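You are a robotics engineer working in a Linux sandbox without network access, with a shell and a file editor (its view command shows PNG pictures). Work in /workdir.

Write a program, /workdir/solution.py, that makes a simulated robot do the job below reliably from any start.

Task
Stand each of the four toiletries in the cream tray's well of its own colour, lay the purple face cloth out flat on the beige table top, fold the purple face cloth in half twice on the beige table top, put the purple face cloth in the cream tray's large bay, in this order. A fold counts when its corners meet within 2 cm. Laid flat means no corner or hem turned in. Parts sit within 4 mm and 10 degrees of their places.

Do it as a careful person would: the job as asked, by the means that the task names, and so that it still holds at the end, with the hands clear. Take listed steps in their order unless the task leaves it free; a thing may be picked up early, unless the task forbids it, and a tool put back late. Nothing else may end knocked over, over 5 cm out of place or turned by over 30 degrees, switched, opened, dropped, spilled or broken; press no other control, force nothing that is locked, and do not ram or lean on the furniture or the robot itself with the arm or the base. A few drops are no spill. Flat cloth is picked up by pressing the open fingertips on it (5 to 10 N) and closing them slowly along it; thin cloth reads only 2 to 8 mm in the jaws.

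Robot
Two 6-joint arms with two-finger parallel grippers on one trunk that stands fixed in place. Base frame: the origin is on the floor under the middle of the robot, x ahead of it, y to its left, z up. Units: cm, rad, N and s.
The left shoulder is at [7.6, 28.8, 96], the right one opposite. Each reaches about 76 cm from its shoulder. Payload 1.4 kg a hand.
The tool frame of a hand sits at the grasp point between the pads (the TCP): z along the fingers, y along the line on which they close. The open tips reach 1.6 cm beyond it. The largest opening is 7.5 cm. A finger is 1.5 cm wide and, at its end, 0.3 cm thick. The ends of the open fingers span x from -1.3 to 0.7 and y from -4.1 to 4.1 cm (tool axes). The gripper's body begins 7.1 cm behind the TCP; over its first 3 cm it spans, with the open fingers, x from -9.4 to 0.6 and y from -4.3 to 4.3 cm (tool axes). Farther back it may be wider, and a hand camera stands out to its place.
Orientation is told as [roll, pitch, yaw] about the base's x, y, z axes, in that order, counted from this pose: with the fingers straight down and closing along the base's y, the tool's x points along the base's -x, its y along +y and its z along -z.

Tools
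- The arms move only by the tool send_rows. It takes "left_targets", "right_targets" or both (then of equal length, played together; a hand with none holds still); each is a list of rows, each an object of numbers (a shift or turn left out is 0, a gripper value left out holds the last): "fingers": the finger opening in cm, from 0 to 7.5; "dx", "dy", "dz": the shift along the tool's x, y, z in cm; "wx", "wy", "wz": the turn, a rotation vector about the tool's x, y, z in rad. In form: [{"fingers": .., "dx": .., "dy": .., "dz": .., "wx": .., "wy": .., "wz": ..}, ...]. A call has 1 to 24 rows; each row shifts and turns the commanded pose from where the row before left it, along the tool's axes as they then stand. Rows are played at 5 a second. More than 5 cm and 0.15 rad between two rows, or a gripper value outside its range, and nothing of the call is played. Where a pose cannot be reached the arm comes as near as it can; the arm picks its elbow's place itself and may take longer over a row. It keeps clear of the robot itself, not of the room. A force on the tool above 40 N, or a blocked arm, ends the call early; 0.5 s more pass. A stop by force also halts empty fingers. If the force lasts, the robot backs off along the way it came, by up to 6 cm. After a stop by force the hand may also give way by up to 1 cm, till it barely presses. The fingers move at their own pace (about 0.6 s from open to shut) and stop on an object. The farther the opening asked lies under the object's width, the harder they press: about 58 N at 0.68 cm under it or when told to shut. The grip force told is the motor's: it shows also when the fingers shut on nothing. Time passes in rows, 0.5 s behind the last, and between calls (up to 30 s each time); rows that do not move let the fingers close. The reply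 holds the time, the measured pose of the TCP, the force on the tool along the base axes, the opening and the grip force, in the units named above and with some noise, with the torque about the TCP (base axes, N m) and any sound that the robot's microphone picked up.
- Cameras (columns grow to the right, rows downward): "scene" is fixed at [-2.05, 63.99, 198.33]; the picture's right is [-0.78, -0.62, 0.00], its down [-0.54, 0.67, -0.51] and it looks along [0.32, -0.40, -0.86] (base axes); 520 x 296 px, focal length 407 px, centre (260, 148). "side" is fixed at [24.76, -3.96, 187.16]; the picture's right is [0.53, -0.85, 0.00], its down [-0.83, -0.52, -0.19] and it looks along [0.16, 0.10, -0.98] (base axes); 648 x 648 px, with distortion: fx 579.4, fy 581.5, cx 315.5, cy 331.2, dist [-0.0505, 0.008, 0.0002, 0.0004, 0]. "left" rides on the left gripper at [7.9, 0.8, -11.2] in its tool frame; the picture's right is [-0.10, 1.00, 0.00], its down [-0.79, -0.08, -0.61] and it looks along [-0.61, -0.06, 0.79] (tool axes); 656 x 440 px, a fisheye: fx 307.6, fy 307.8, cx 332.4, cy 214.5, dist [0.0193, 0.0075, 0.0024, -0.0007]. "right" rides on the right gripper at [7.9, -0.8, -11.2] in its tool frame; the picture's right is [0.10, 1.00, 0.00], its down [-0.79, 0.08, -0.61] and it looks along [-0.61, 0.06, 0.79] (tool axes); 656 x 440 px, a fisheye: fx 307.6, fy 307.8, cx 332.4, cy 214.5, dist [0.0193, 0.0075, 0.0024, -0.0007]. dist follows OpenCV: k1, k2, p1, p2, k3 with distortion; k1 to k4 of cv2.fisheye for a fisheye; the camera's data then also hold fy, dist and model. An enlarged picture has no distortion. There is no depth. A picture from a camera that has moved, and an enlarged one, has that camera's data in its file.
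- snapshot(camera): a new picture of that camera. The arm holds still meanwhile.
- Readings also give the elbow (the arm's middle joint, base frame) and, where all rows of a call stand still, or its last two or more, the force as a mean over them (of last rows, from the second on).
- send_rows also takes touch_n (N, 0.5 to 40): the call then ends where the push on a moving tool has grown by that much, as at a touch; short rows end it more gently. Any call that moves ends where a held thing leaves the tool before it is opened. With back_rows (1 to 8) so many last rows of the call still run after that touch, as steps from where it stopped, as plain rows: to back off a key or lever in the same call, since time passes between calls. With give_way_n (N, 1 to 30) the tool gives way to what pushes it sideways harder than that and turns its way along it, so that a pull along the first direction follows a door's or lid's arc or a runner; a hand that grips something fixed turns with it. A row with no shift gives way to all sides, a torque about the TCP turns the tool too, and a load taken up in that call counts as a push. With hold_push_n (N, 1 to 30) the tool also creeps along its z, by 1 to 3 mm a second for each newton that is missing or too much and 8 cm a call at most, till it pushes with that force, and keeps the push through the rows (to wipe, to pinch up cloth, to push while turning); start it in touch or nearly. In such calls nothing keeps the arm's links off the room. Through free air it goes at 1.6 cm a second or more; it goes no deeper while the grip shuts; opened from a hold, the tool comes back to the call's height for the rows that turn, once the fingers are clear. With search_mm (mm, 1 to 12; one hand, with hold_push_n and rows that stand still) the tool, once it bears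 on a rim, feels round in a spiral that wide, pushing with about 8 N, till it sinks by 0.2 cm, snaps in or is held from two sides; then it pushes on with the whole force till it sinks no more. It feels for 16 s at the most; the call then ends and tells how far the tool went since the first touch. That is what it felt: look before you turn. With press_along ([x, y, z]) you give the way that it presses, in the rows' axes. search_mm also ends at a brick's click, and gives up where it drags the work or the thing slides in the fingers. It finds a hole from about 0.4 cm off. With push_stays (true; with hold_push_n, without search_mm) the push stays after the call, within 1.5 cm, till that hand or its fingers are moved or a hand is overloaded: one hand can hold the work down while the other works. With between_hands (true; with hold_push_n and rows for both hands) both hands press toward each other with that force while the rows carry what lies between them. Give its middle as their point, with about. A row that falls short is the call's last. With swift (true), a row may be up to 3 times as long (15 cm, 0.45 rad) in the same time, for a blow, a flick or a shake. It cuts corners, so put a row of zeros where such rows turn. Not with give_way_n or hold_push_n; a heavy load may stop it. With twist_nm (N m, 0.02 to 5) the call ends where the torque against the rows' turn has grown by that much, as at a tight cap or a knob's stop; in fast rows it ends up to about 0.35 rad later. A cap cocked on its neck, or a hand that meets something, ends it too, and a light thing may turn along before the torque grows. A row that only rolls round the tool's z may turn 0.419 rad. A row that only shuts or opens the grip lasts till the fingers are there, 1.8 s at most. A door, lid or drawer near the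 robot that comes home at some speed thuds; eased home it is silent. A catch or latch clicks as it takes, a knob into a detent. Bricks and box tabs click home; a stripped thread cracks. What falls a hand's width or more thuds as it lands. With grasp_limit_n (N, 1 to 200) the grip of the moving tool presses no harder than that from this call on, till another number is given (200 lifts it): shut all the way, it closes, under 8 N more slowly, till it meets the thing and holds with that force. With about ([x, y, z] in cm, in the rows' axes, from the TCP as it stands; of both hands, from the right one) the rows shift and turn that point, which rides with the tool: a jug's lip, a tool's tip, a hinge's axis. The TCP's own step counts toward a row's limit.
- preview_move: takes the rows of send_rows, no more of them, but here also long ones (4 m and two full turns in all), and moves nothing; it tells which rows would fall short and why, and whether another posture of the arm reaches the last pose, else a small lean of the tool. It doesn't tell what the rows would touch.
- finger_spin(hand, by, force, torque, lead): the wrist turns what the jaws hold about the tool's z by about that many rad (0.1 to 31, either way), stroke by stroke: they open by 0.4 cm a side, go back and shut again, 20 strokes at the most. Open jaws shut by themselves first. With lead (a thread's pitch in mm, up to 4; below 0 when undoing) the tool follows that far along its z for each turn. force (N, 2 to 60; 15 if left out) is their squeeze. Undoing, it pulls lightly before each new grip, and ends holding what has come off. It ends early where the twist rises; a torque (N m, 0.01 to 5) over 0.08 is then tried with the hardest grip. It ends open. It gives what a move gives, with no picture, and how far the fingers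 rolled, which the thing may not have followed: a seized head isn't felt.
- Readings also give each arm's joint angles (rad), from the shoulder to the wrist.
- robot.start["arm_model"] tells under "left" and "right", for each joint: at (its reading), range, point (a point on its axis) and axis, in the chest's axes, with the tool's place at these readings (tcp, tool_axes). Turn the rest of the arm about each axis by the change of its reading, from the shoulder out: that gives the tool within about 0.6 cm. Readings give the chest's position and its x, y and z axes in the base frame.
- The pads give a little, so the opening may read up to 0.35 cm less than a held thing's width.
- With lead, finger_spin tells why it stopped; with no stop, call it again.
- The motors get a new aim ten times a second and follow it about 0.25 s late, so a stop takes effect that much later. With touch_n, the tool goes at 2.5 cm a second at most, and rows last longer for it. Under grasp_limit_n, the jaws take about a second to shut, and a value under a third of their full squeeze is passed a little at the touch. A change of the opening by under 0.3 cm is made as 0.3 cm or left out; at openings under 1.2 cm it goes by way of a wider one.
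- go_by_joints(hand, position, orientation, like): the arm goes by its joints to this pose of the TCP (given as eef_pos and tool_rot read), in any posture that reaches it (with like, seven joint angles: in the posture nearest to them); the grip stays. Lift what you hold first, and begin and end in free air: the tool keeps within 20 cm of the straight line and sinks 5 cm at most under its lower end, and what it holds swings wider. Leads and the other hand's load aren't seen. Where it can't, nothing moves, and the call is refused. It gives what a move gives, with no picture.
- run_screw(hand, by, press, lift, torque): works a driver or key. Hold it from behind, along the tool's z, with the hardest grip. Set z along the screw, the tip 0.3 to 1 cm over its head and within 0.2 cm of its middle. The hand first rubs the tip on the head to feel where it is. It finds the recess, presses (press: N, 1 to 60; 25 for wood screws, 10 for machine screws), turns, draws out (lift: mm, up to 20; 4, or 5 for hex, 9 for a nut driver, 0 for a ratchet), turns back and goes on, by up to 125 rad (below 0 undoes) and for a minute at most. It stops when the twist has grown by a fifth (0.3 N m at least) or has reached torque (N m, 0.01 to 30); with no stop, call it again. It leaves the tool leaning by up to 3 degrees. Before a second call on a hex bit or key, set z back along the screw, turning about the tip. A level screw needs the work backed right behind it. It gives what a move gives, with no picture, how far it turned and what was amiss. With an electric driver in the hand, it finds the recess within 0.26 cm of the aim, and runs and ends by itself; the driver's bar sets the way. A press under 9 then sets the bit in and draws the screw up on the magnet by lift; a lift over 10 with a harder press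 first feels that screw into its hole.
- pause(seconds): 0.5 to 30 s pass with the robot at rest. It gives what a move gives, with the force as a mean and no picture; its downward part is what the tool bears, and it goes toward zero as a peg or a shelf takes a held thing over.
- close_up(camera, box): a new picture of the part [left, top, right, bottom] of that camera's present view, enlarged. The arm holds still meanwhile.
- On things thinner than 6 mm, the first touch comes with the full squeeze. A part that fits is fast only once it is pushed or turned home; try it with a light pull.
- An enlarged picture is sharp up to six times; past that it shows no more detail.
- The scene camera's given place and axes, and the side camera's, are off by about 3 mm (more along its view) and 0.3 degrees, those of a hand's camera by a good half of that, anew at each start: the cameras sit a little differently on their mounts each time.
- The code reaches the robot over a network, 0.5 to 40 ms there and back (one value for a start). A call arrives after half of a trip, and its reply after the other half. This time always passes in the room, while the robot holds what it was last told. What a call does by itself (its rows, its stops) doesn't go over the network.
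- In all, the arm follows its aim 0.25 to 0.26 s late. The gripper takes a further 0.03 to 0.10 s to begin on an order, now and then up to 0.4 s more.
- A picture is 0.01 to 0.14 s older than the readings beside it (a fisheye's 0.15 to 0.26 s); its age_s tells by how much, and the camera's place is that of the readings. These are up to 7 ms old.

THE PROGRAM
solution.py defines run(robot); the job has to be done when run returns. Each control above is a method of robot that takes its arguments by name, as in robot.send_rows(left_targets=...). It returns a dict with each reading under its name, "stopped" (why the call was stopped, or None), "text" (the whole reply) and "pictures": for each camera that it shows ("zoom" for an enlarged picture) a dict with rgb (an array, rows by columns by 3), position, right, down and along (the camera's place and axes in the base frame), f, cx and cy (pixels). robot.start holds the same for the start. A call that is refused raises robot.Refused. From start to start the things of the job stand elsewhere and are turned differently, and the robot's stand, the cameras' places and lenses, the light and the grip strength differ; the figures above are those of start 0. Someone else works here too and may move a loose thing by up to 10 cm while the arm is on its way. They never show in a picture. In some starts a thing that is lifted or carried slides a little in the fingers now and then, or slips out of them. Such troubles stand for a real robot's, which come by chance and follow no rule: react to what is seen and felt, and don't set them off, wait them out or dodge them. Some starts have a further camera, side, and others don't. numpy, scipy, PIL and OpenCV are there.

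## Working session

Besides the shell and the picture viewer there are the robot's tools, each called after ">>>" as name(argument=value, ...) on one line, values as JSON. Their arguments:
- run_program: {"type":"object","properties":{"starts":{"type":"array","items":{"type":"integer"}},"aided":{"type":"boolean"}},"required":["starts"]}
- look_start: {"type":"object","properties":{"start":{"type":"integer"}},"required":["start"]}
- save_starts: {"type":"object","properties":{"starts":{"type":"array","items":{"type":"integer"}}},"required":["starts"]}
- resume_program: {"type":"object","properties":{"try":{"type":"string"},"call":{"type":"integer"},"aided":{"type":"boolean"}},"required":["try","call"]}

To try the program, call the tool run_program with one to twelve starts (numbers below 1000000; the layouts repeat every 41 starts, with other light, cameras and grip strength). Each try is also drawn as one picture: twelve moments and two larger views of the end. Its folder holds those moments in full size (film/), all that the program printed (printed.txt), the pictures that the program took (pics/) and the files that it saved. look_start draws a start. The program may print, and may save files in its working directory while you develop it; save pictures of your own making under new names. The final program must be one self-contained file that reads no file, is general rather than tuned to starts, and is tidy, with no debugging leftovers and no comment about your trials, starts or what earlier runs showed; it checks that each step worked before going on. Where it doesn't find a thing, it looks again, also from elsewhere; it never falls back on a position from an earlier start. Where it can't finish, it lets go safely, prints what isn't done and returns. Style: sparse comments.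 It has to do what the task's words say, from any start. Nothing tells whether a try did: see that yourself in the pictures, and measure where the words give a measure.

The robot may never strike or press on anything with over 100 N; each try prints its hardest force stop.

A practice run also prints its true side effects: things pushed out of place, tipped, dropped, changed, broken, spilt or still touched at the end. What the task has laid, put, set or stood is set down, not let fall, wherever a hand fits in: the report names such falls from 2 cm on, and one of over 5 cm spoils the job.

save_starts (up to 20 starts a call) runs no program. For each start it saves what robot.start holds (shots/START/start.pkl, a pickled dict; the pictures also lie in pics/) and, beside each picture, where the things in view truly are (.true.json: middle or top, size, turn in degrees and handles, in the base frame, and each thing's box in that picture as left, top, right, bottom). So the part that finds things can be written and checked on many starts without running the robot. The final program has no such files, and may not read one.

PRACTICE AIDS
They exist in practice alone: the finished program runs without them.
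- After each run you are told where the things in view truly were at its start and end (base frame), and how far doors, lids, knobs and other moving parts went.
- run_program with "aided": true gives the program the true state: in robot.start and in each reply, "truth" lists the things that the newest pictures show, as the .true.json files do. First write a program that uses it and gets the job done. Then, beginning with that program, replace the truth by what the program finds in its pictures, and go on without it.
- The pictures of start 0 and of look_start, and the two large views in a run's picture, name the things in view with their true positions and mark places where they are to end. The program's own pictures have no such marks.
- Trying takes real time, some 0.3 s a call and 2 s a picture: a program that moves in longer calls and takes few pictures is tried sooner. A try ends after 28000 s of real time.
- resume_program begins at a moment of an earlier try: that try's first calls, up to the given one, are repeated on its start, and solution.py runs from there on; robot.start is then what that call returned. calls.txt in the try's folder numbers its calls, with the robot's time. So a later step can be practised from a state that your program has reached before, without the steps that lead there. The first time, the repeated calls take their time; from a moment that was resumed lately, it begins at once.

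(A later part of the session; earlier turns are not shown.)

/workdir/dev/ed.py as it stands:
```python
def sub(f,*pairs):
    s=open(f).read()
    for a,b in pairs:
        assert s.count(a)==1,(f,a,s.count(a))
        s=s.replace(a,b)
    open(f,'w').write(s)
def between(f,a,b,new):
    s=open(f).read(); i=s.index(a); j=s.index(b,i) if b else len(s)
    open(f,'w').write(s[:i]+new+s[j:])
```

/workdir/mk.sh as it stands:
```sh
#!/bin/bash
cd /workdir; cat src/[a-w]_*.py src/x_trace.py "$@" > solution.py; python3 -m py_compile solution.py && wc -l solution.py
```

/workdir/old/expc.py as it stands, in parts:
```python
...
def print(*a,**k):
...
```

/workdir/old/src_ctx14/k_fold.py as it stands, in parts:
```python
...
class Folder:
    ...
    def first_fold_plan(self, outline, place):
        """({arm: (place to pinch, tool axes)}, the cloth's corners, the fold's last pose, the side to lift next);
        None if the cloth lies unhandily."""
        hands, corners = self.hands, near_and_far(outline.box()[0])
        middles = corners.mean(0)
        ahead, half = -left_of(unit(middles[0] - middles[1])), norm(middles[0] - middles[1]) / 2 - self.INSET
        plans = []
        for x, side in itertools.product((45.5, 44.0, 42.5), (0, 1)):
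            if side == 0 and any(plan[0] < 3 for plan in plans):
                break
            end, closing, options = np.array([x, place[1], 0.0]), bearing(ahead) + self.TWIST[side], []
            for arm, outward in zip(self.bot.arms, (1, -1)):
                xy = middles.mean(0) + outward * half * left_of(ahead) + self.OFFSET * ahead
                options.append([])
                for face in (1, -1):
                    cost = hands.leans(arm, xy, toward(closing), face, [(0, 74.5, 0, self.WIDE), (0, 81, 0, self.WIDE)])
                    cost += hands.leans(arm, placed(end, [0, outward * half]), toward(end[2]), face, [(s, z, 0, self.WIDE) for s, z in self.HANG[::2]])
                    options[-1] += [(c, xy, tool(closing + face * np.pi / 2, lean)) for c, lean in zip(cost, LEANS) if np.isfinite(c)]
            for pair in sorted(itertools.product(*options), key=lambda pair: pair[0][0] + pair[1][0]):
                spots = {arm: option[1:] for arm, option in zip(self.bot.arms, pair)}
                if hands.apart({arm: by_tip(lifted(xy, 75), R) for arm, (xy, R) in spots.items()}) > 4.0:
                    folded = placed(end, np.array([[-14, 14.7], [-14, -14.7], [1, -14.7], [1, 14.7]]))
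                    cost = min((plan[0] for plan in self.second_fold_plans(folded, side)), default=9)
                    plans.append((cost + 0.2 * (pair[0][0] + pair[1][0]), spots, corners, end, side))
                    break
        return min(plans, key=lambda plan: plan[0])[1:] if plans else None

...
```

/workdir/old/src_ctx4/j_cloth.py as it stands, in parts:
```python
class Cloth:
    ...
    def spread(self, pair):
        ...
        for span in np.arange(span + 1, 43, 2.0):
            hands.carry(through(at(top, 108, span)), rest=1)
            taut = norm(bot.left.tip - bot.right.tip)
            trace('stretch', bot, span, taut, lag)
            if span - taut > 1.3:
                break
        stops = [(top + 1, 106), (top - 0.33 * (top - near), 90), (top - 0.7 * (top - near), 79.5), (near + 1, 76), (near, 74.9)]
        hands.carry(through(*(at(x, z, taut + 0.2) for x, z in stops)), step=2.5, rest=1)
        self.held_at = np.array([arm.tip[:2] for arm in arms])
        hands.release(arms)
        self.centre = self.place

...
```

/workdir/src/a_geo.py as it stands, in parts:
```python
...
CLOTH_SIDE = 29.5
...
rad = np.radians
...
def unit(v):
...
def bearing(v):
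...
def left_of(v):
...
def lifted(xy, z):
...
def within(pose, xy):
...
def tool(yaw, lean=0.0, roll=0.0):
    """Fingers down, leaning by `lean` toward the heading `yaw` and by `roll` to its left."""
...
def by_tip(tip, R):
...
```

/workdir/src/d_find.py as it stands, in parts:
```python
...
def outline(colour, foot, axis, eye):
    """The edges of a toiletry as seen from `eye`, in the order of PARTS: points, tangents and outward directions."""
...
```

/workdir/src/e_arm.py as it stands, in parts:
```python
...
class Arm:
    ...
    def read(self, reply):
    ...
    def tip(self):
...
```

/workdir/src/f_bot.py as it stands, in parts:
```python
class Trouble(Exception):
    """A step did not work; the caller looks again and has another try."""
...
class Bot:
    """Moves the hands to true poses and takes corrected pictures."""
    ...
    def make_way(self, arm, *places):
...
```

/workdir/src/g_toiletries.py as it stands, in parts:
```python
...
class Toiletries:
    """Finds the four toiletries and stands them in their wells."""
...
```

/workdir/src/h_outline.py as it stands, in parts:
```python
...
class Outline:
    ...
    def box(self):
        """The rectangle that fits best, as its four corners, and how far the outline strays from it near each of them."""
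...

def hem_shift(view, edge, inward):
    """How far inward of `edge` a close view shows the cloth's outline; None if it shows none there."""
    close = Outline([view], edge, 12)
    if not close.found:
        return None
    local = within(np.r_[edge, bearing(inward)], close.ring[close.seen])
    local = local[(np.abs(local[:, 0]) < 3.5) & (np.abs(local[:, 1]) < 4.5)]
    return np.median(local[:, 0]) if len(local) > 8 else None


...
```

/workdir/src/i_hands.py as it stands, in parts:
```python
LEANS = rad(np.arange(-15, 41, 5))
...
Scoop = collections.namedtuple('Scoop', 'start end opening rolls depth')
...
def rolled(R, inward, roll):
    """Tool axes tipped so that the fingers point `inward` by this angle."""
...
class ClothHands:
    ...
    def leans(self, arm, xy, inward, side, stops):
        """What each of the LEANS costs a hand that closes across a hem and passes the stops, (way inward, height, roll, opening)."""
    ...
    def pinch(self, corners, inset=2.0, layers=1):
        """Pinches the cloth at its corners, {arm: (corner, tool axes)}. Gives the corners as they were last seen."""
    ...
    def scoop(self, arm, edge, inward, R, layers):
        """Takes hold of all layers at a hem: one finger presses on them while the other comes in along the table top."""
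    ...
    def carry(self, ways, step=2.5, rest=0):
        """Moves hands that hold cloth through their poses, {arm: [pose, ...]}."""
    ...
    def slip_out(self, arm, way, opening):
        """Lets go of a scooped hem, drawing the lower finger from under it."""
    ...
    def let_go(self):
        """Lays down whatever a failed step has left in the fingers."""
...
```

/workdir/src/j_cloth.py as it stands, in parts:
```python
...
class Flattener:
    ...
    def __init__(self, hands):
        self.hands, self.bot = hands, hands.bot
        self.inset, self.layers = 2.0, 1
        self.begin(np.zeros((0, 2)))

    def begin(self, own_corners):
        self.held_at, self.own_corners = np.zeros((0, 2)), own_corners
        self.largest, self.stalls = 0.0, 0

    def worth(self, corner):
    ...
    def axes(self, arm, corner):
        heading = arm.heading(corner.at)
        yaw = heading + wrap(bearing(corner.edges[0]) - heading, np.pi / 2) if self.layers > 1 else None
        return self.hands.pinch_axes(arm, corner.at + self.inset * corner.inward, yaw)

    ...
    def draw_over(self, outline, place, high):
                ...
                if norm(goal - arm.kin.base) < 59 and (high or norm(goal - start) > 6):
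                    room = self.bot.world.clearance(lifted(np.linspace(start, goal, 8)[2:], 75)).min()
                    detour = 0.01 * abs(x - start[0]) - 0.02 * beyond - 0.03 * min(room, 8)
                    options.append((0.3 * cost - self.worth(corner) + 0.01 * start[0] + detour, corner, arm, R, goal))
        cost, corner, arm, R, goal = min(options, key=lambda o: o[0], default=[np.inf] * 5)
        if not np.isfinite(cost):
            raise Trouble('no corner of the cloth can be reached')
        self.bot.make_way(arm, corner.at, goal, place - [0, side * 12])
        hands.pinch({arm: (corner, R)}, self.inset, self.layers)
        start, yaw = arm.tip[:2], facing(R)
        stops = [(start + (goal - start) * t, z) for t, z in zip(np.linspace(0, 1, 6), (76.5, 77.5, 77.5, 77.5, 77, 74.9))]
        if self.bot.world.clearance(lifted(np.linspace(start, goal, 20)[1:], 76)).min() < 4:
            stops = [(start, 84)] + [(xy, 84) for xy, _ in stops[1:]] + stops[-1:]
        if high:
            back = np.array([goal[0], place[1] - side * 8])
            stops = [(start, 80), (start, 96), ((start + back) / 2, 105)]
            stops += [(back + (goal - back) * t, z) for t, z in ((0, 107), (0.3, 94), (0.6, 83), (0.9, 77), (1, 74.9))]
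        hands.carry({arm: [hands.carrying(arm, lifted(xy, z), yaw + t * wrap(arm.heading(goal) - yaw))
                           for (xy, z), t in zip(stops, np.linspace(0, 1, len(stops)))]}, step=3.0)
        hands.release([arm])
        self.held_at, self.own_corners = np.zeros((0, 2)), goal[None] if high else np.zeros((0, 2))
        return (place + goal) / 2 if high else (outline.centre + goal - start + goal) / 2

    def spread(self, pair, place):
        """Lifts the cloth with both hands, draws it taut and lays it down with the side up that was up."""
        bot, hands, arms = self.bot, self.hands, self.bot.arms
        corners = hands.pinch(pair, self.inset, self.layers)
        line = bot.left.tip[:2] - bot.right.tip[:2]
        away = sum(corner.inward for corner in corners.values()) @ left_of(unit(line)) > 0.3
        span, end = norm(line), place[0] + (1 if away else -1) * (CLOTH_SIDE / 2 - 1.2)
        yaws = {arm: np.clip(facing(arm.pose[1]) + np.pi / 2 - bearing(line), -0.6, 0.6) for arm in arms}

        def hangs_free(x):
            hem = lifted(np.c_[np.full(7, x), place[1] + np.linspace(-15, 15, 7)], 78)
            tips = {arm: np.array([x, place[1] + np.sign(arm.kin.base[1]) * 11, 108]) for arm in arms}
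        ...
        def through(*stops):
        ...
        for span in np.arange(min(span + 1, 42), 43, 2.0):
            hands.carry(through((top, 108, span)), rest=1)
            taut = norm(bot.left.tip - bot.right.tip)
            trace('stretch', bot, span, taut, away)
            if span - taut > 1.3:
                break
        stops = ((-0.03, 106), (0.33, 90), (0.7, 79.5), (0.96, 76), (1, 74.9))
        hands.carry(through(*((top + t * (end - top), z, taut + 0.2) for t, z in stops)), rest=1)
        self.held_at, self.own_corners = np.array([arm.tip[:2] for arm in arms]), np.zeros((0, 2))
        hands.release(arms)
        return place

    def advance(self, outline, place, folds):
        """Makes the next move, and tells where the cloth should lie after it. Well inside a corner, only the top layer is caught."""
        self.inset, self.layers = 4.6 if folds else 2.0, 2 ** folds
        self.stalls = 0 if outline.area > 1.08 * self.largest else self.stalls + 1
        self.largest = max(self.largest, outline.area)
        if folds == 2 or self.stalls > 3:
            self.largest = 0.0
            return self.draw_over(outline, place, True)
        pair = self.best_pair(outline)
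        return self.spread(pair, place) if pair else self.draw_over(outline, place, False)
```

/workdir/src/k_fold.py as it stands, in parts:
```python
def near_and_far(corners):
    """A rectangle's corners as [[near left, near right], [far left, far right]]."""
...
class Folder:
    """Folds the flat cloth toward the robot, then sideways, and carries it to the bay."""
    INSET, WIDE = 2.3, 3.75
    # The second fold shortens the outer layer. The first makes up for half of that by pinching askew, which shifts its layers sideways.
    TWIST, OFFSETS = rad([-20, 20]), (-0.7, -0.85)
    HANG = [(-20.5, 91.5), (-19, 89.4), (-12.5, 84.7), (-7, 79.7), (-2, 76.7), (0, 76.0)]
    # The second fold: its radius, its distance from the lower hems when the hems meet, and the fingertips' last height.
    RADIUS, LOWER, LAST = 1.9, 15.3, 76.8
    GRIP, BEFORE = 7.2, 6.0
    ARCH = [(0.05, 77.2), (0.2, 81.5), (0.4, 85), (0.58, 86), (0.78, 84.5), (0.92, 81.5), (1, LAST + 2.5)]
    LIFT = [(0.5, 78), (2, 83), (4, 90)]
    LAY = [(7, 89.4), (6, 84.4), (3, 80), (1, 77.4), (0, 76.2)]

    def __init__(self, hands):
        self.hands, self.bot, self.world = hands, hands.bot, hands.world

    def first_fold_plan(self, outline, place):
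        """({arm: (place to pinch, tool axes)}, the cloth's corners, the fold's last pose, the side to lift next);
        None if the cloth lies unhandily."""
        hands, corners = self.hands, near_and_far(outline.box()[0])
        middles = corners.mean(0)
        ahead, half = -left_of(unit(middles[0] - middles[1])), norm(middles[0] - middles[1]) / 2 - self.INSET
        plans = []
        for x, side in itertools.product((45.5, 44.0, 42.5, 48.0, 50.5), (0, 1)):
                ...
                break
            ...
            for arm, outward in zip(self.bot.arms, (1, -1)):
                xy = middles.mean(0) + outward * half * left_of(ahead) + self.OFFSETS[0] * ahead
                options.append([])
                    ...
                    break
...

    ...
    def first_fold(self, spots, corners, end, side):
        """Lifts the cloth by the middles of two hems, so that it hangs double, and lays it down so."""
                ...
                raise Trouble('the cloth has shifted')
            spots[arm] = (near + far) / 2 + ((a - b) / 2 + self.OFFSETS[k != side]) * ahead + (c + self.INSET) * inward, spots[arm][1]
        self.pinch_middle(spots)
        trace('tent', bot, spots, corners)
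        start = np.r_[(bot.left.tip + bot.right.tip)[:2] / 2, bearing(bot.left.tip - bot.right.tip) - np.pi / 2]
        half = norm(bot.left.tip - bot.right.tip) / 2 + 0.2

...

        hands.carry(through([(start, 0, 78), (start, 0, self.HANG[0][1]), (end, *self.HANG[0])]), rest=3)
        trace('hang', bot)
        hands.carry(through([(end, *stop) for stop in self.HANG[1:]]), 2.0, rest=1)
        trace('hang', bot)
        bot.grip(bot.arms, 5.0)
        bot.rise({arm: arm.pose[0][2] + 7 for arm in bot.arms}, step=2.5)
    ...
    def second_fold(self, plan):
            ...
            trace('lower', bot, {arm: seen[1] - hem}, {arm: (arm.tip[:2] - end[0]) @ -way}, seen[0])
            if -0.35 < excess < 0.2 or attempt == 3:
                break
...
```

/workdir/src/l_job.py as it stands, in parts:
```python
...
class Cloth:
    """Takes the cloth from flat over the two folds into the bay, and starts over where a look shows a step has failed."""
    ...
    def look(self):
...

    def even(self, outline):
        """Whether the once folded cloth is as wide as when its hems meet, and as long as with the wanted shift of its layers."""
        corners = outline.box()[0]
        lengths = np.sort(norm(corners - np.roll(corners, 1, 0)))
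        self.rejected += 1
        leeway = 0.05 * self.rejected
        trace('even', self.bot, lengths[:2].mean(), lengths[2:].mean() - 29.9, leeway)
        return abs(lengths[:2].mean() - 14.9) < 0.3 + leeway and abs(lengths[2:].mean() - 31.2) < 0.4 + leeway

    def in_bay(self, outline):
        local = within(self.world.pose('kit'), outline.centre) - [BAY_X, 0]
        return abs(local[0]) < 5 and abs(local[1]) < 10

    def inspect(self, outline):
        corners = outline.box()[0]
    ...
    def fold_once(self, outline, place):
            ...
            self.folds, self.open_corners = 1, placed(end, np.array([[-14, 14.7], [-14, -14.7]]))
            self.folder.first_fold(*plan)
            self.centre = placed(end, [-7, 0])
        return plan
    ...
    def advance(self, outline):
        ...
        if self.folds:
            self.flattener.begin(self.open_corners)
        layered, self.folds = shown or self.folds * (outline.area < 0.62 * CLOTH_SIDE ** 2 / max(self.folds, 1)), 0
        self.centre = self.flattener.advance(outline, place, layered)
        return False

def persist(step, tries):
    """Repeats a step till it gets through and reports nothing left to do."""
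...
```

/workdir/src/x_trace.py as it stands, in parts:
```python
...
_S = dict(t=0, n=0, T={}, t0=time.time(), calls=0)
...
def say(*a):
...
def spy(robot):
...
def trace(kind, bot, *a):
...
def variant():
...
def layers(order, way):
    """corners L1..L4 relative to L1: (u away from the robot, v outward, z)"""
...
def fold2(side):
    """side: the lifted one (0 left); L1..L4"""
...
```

View /workdir/view/m.png

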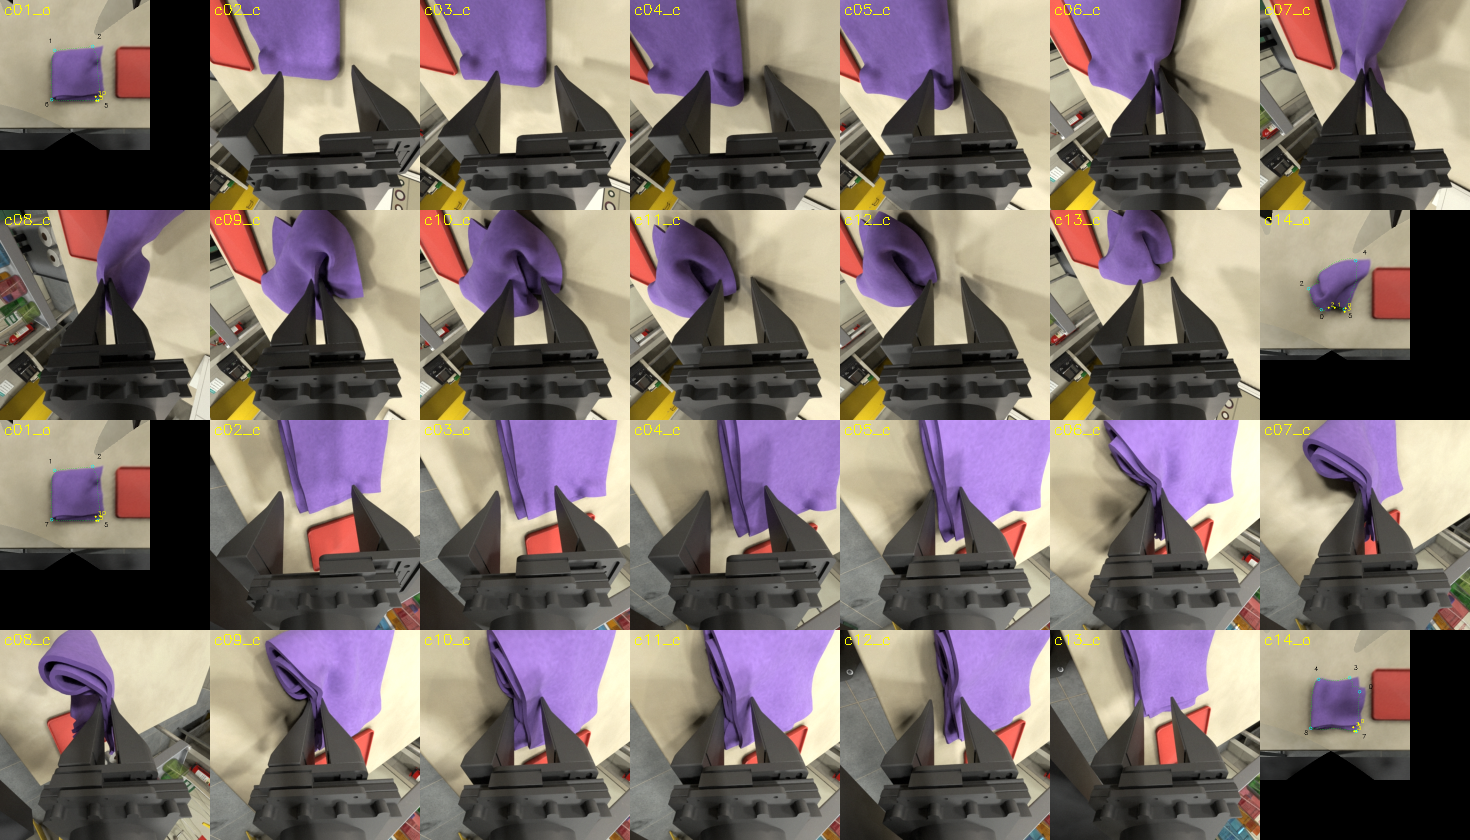

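```bash
cd /workdir && cat dev/f1.py | head -30; python3 dev/f1.py 070; grep -h VARIANT runs/070*/log.txt | tr '\n' ' '
```

```text
import sys,re,glob,ast
import numpy as np
for f in sorted(sum([glob.glob('/workdir/runs/%s*/log.txt'%p) for p in sys.argv[1:]],[])):
    L=open(f).read().split('\n');sh=None
    for i,l in enumerate(L):
        if ' shape ' in l: sh=[float(x) for x in re.search(r'\[(.*?)\]',l)[1].split()]
        if 'STAGE' in l: st=l
        if ' FOLD 1' in l:
            a=np.array(ast.literal_eval(l.split('FOLD 1')[1].split('hems')[0].strip()))
            c=np.array(ast.literal_eval(st[st.index('[['):]))
            w=np.mean(sh[:2]);u=a[:,0].mean()
            print(f.split('/')[-2][:3],f.split('start')[1].split('/')[0].rjust(3),'u',a[:,0],'v',a[:,1],'w %.1f'%w,'miss %.1f'%(29.44-(2*w-abs(u))),'x %.1f'%c[:,0].min(), 'side',st.split()[5])
070 211 u [-1.5  0.7] v [-1.6 -0.9] w 15.3 miss -0.8 x 32.3 side 0
070 215 u [-1.3 -1.9] v [1.4 0.6] w 15.7 miss -0.3 x 32.1 side 1
070 215 u [-1.8 -1.2] v [0.3 0.3] w 15.7 miss -0.5 x 31.8 side 1
070 216 u [-0.9  0.6] v [-1.4 -1.3] w 15.2 miss -0.9 x 33.1 side 0
070 216 u [-1.   0.1] v [-0.8 -0.6] w 15.3 miss -0.6 x 32.5 side 0
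070 216 u [0.1 0. ] v [-0.7 -0.6] w 15.0 miss -0.5 x 33.7 side 0
070 217 u [-0.3 -1.2] v [0.9 1. ] w 15.4 miss -0.7 x 31.4 side 1
070 233 u [-0.5 -0.8] v [1.1 1.2] w 15.4 miss -0.8 x 33.2 side 1
070 233 u [1.  0.4] v [1.5 1.5] w 15.3 miss -0.5 x 33.6 side 1
070 234 u [-1.5  1.9] v [-2.2 -1.8] w 15.6 miss -1.6 x 31.2 side 0
070 234 u [0.2 0.2] v [-1.9 -1.5] w 14.9 miss -0.1 x 33.0 side 0
070 236 u [1.  1.5] v [-0.8 -1. ] w 15.2 miss 0.2 x 32.2 side 0
070 236 u [ 0.4 -1.6] v [-0.6 -0.3] w 15.1 miss -0.2 x 32.3 side 0
070 236 u [0.7 1. ] v [-2.1 -1.9] w 14.9 miss 0.6 x 32.8 side 0
070 238 u [-1.   1.7] v [-2.5 -2.2] w 15.0 miss -0.2 x 33.4 side 0
070 238 u [-0.9  0.8] v [-1.7 -2. ] w 15.1 miss -0.7 x 33.0 side 0
070 240 u [-0.3 -1.4] v [-1.2 -0.9] w 15.5 miss -0.7 x 32.7 side 0
070 240 u [ 0.3 -1.1] v [-2.2 -1.9] w 14.9 miss -0.1 x 33.6 side 0
070 241 u [-0.4 -0.5] v [1.1 1.2] w 15.3 miss -0.8 x 33.2 side 1
070 241 u [-4.4 -0.9] v [3.  1.9] w 14.7 miss 2.8 x 34.2 side 1
  0.0 VARIANT 7   0.0 VARIANT 2   0.0 VARIANT 9   0.0 VARIANT 8   0.0 VARIANT 3   0.0 VARIANT 6   0.0 VARIANT 0   0.0 VARIANT 5   0.0 VARIANT 4   0.0 VARIANT 1 
```

```bash
cd /workdir && cp -r src old/src_ctx17a && cat > /tmp/e.py <<'E'
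exec(open('dev/ed.py').read())
sub('src/k_fold.py',
 ("INSET, WIDE = 2.3, 3.75","INSET, WIDE = 2.3, 5.4"),
 ("TWIST, OFFSETS = rad([-20, 20]), (-0.7, -0.85)","TWIST, OFFSET = rad([-14, 14]), -0.73"),
 ("self.OFFSETS[0] * ahead","self.OFFSET * ahead"),
 ("self.OFFSETS[k != side]","self.OFFSET"),
 ("1.9, 15.3, 76.8","1.9, 15.25, 76.8"),
 ("-0.35 < excess < 0.2","-0.3 < excess < 0.25"),
 ("        trace('tent', bot, spots, corners)\n",""),
 ("        trace('hang', bot)\n        hands.carry(through([(end, *stop) for stop in self.HANG[1:]]), 2.0, rest=1)\n        trace('hang', bot)\n","        hands.carry(through([(end, *stop) for stop in self.HANG[1:]]), 2.0, rest=1)\n"))
sub('src/h_outline.py',
 ("def hem_shift(","""def span(points, low, high):
    \"\"\"How far apart along x the two sides of a centred outline lie, where y is between these bounds.\"\"\"
    x = points[(points[:, 1] > low) & (points[:, 1] < high), 0]
    return x[x > 3].mean() - x[x < -3].mean()


def hem_shift("""))
sub('src/j_cloth.py',
 ("""        self.inset, self.layers = 2.0, 1
        self.begin(np.zeros((0, 2)))

    def begin(self, own_corners):
        self.held_at, self.own_corners = np.zeros((0, 2)), own_corners
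        self.largest, self.stalls = 0.0, 0
""","""        self.begin(np.zeros((0, 2)), 0)

    def begin(self, own_corners, folds):
        self.held_at, self.own_corners, self.folds = np.zeros((0, 2)), own_corners, folds
        self.largest, self.stalls = 0.0, 0

    @property
    def inset(self):
        \"\"\"How far inside a corner to pinch. Well inside, only the top layer is caught.\"\"\"
        return 4.6 if self.folds else 2.0
"""),
 ("if self.layers > 1 else None","if self.folds else None"),
 ("hands.pinch({arm: (corner, R)}, self.inset, self.layers)","hands.pinch({arm: (corner, R)}, self.inset, 2 ** self.folds)"),
 ("hands.pinch(pair, self.inset, self.layers)","hands.pinch(pair, self.inset, 2 ** self.folds)"),
 ("""        self.held_at, self.own_corners = np.zeros((0, 2)), goal[None] if high else np.zeros((0, 2))
""","""        self.held_at, self.own_corners = np.zeros((0, 2)), goal[None] if high else np.zeros((0, 2))
        self.folds = 0
"""),
 ("""        self.held_at, self.own_corners = np.array([arm.tip[:2] for arm in arms]), np.zeros((0, 2))
""","""        self.held_at = np.array([arm.tip[:2] for arm in arms])
        self.own_corners = self.held_at[:2 * self.folds]
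"""),
 ("""    def advance(self, outline, place, folds):
        \"\"\"Makes the next move, and tells where the cloth should lie after it. Well inside a corner, only the top layer is caught.\"\"\"
        self.inset, self.layers = 4.6 if folds else 2.0, 2 ** folds
""","""    def advance(self, outline, place):
        \"\"\"Makes the next move, and tells where the cloth should lie after it.\"\"\"
        if self.folds and outline.area > 0.62 * CLOTH_SIDE ** 2:
            self.folds, self.own_corners = 0, np.zeros((0, 2))
"""),
 ("if folds == 2 or self.stalls > 3:","if self.folds == 2 or self.stalls > 2 - self.folds:"))
between('src/l_job.py',"    def even(","    def in_bay(",'''    def even(self, outline):
        """Whether the once folded cloth is as wide as when its hems meet, and as long as with the wanted shift of its layers."""
        corners = near_and_far(outline.box()[0])
        local = within(np.r_[corners.mean((0, 1)), bearing((corners[:, 0] - corners[:, 1]).sum(0)) - np.pi / 2], outline.ring)
        width, length = span(local, -13, 13), span(local[:, ::-1], -5.5, -2.5)
        trace('even', self.bot, width, (length - 29.65) / 0.93, self.rejected)
        return self.accepts(max(abs(width - 15.15) - 0.35, abs(length - 30.98) - 0.43))

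    def accepts(self, excess):
        """Whether a measure that is this far out of its bounds will do; each rejection widens the bounds a little."""
        self.rejected += excess > 0.04 * self.rejected
        return excess <= 0.04 * self.rejected

''')
sub('src/l_job.py',
 ("""            self.flattener.begin(self.open_corners)
        layered, self.folds = shown or self.folds * (outline.area < 0.62 * CLOTH_SIDE ** 2 / max(self.folds, 1)), 0
        self.centre = self.flattener.advance(outline, place, layered)
""","""            self.flattener.begin(self.open_corners, min(self.folds, 1 + (outline.area < 0.36 * CLOTH_SIDE ** 2)))
        self.folds = 0
        self.centre = self.flattener.advance(outline, place)
"""),
 ("""            self.folder.first_fold(*plan)
""","""            self.flattener.begin(np.zeros((0, 2)), 0)
            self.folder.first_fold(*plan)
"""))
E
python3 /tmp/e.py; cat > src/y_cloth.py <<'E'


SC = dict(H1=Scoop(2.3, 2.3, 7.0, rad([17, 24]), 1.0), H2=Scoop(1.5, 2.2, 5.6, rad([23, 38]), 0.9), H3=Scoop(1.3, 4.4, 6.6, rad([20, 30]), 1.0),
          P1=Scoop(2.3, 2.6, 7.0, rad([17, 28]), 1.0))


def stack_trial(cloth, kind):
    bot, hands, folder = cloth.bot, cloth.hands, cloth.folder
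    o = cloth.look(); q = near_and_far(o.box()[0]); mid = q.mean((0, 1))
    say('STACK', kind, 'area', o.area / CLOTH_SIDE ** 2, *fold2(cloth.side))
    if kind is None:
        return
    sc = hands.SCOOPS[4] = SC[kind]
    opn, loop = q[:, 1 - cloth.side], q[:, cloth.side]
    if kind[0] == 'H':
        along = unit(loop[0] - opn[0]); edge = opn[0] + 6.5 * along
    else:
        along = unit(loop[1] - loop[0]); edge = loop[0] + 7.2 * along
    inward = left_of(along) * np.sign(left_of(along) @ (mid - edge))
    stops = [(sc.start, z, sc.rolls[0], sc.opening) for z in (75.5, 81)] + [(sc.end + s, z, sc.rolls[1], 1) for s, z in folder.LIFT + [(-3, 76)]]
    options = []
    for arm, side in itertools.product(bot.arms, (1, -1)):
        c = hands.leans(arm, edge, inward, side, stops)
        options.append((c.min() + 0.3 * (arm is bot.right), arm, tool(bearing(inward) + side * np.pi / 2, LEANS[c.argmin()])))
    cost, arm, R = min(options, key=lambda x: x[0])
    if not np.isfinite(cost):
        raise Trouble('no plan')
    bot.make_way(arm, edge)
    hands.scoop(arm, edge, inward, R, 4)
    at, R = arm.tip[:2], rolled(R, inward, max(sc.rolls[1], rad(30)))
    end = at + (sc.start + sc.opening / 2 - sc.end) * inward + ((33.5 - edge[0]) * inward[0] ** 2 * 0.7) * inward
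    hands.carry({arm: [by_tip(lifted(at + s * inward, z), R) for s, z in folder.LIFT + [(5, 94)]]}, 3.0, 2)
    bot.look(arm)
    say(' HUNG', 'view', _S['n'], (corners() - arm.tip).round(1).tolist())
    hands.carry({arm: [by_tip(lifted(end + s * inward, z - 0.4), R) for s, z in folder.LAY]}, 2.0, 1)
    hands.slip_out(arm, -3 * inward, 5.0)
    cloth.centre = end + 2 * inward


def run(robot):
    import resource
    spy(robot)
    k = variant()
    say('VARIANT', k)
    try:
        bot = Bot(robot)
        toiletries = Toiletries(bot)
        persist(toiletries.survey, 3)
        bot.world.berth = 0.5
        cloth = Cloth(bot, np.median(toiletries.cloth, 0) if len(toiletries.cloth) else None)
        cloth.tray.slides = 9
        real = cloth.even
        cloth.even = lambda o: real(o) or _S['t'] > 150
        while _S['t'] < (270 if cloth.folds else 230) and cloth.folds < 2:
            persist(cloth.step, 1)
        if cloth.folds == 2:
            trials = ['H1', 'H2', 'H3', 'P1'] if k % 2 else ['H3', 'H2', 'H1', 'P1']
            for j in range(8):
                if _S['t'] < 300:
                    persist(lambda: stack_trial(cloth, trials[(j + k // 2) % 4]), 1)
                    cloth.hands.let_go()
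            stack_trial(cloth, None)
        cloth.hands.let_go()
    except Exception:
        print(traceback.format_exc()[-600:])
    say('END', resource.getrusage(resource.RUSAGE_SELF).ru_maxrss // 1024)
    print(_S['t'], _S['calls'], round(time.time() - _S['t0']), resource.getrusage(resource.RUSAGE_SELF).ru_maxrss // 1024)
E
./mk.sh src/y_cloth.py; grep -n "span" src/*.py | head -20; cat dev/fakecloth.py
```

```text
2832 solution.py
src/h_outline.py:90:def span(points, low, high):
src/j_cloth.py:40:        span = norm(a.at - b.at)
src/j_cloth.py:41:        straight = min(max((run for run, edge in zip(c.runs, c.edges) if edge @ (o.at - c.at) > 0.95 * span), default=0) for c, o in ((a, b), (b, a)))
src/j_cloth.py:42:        return self.worth(a) + self.worth(b) + 0.4 * min(straight / span, 1) - 0.15 * max(span - CLOTH_SIDE - 1.5, 0)
src/j_cloth.py:103:        span, end = norm(line), place[0] + (1 if away else -1) * (CLOTH_SIDE / 2 - 1.2)
src/j_cloth.py:119:        ways = through((middle, 90, span - 1), ((middle + top) / 2, 100, span - 1), (top, 108, span - 1))
src/j_cloth.py:121:        for span in np.arange(min(span + 1, 42), 43, 2.0):
src/j_cloth.py:122:            hands.carry(through((top, 108, span)), rest=1)
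src/j_cloth.py:124:            trace('stretch', bot, span, taut, away)
src/j_cloth.py:125:            if span - taut > 1.3:
src/l_job.py:115:        width, length = span(local, -13, 13), span(local[:, ::-1], -5.5, -2.5)
src=open('/workdir/dev/fake.py').read().split("if __name__")
exec(src[0])
RealOutline=Outline
class FO:
    found=True
    def __init__(s,P):
        P=np.array(P,float);s.ring=np.concatenate([np.linspace(a,b,int(norm(b-a)/.2),endpoint=False) for a,b in zip(P,np.roll(P,-1,0))]);s.seen=np.ones(len(s.ring),bool);s.centre=P.mean(0);s.area=cv2.contourArea(P.astype(np.float32))
        s.corners=[Corner(s.ring,s.seen,norm(s.ring-p).argmin(),.2) for p in P]
    nearest=Outline.nearest;box=Outline.box
def fsetup(k):
    rb,bot,l=setup(k);W=bot.world;W.loose={};W.filled=set(TOILETRIES);W.berth=0.5
    bot.look=lambda a:V;bot.enlarge=lambda *a:V
    send=bot.send
    def s2(rows,**k):
        for r in rows.values():
            for x in r:
                if x.get('fingers')==0:x['fingers']=1.0
        return send(rows,**k)
    bot.send=s2
    bot.play({bot.left:[(np.array([26,36,98.]),tool(0.))],bot.right:[(np.array([20,-30,98.]),tool(0.))]})
    return rb,bot,l
hem_shift=lambda *a:0.0
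hem_and_fold=lambda *a:None
Folder.pinch_middle=lambda s,sp,*a:s.hands.close_on(sp,s.WIDE)
if __name__=='__main__':
  for k in map(int,sys.argv[1:]) if sys.argv[1:] else range(41):
    rb,bot,l=fsetup(k);W=bot.world;C=np.array(l['cloth'])[:,:2];cl=Cloth(bot,C.mean(0));t0=time.time()
    out=['%.1f'%best_place(bot,W.pose('red'))[0]]
    def wrapm(obj,name,tag):
        f=getattr(obj,name)
        def g(*a):
            out.append(tag(*a));return f(*a)
        setattr(obj,name,g)
    lean=lambda R:'%d'%np.degrees(np.arccos(min(1,-R[2,2])))
    wrapm(cl.tray,'slide',lambda g:'slide%s'%(g-W.pose('red'))[:2].round())
    wrapm(cl.flattener,'spread',lambda *a:'spread');wrapm(cl.flattener,'draw_over',lambda *a:'draw'+'H'*int(a[2]))
    wrapm(cl.folder,'first_fold',lambda g,c,e,s:'F1(%s x%.0f s%d)'%(','.join(lean(R) for _,R in g.values()),e[0],s))
    wrapm(cl.folder,'second_fold',lambda p:'F2(%s%s%+d)'%(p[1].name[0],lean(p[5]),p[3][1].round()))
    wrapm(cl.folder,'stow',lambda p:'stow(%s%s in%d body%d R%s c%.1f)'%(p[1].name[0],lean(p[4]),np.degrees(bearing(p[3])),np.degrees(bearing(p[6])),lean(p[7]),p[0]))
    try:
        cl.tray.make_room(FO([C[3],C[2],C[1],C[0]+[0,6]]));p=best_place(bot,W.pose('red'))[1]
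        cl.tray.make_room(FO(np.array([[-1,-1],[1,-1],[1,1],[-1,1]])*14.75+p))
    except Trouble as e:out.append('TROUBLE '+str(e))
    cl.tray.slides=9
    room,p=best_place(bot,W.pose('red'));out.append('%.1f'%room);h=14.75
    sq=np.array([[-1,-1],[1,-1],[1,1],[-1,1]])
    def shapes():
        yield [C[3],C[2],C[1],C[0]+[0,6]]
        yield np.array([[2,14],[-1,-14],[16,-14],[20,0]])+p
        yield np.array([[-1,-1],[1,-1],[1,.8],[-.5,1]])*h+p
        yield sq*h+p
        yield sq*[7.45,15.6]+cl.open_corners.mean(0)+[7.4,0] if len(cl.open_corners) else sq*h+p
        yield sq*7.8+cl.open_corners[0]+[7.8,-7.8*np.sign(cl.open_corners[0][1]-p[1])] if len(cl.open_corners) else sq*h+p
        yield placed(W.pose('kit'),sq*7.8+[BAY_X,0])
    for P in shapes():
        o=FO(P);Outline=lambda *a,**k:o
        try:
            cl.centre=o.centre
            if cl.step():out.append('DONE')
        except Trouble as e:out.append('TROUBLE '+str(e))
    try:
        for _ in range(2):cl.tray.put_back()
        bot.park(*bot.arms)
    except Trouble as e:out.append('TROUBLE '+str(e))
    print(k,p,*out,round(rb.t),'%.0fs'%(time.time()-t0),flush=True)
```

```bash
cd /workdir && cat > /tmp/e.py <<'E'
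exec(open('dev/ed.py').read())
sub('src/h_outline.py',("def span(points","def breadth(points"))
sub('src/l_job.py',("span(local, -13, 13), span(local[:, ::-1], -5.5, -2.5)","breadth(local, -13, 13), breadth(local[:, ::-1], -5.5, -2.5)"),
("""        self.rejected += excess > 0.04 * self.rejected
        return excess <= 0.04 * self.rejected
""","""        good = excess <= 0.05 * self.rejected
        self.rejected += not good
        return good
"""))
sub('dev/fakecloth.py',("[7.45,15.6]","[7.55,15.5]"))
E
python3 /tmp/e.py; ./mk.sh src/y_cloth.py; export OMP_NUM_THREADS=1; cd dev; python3 fakecloth.py 6 28; cd ..; rm -rf view/lock*
```

```text
2833 solution.py
6 [44.5  0. ] 1.3 1.3 draw spread spread F1(0,0 x46 s0) F2(l0-1) stow(l0 in0 body11 R29 c0.9) DONE 170 10s
28 [44.5 -8. ] 1.1 1.1 draw spread spread F1(0,0 x46 s1) F2(r0+1) stow(l0 in0 body10 R30 c0.9) DONE 162 11s
```

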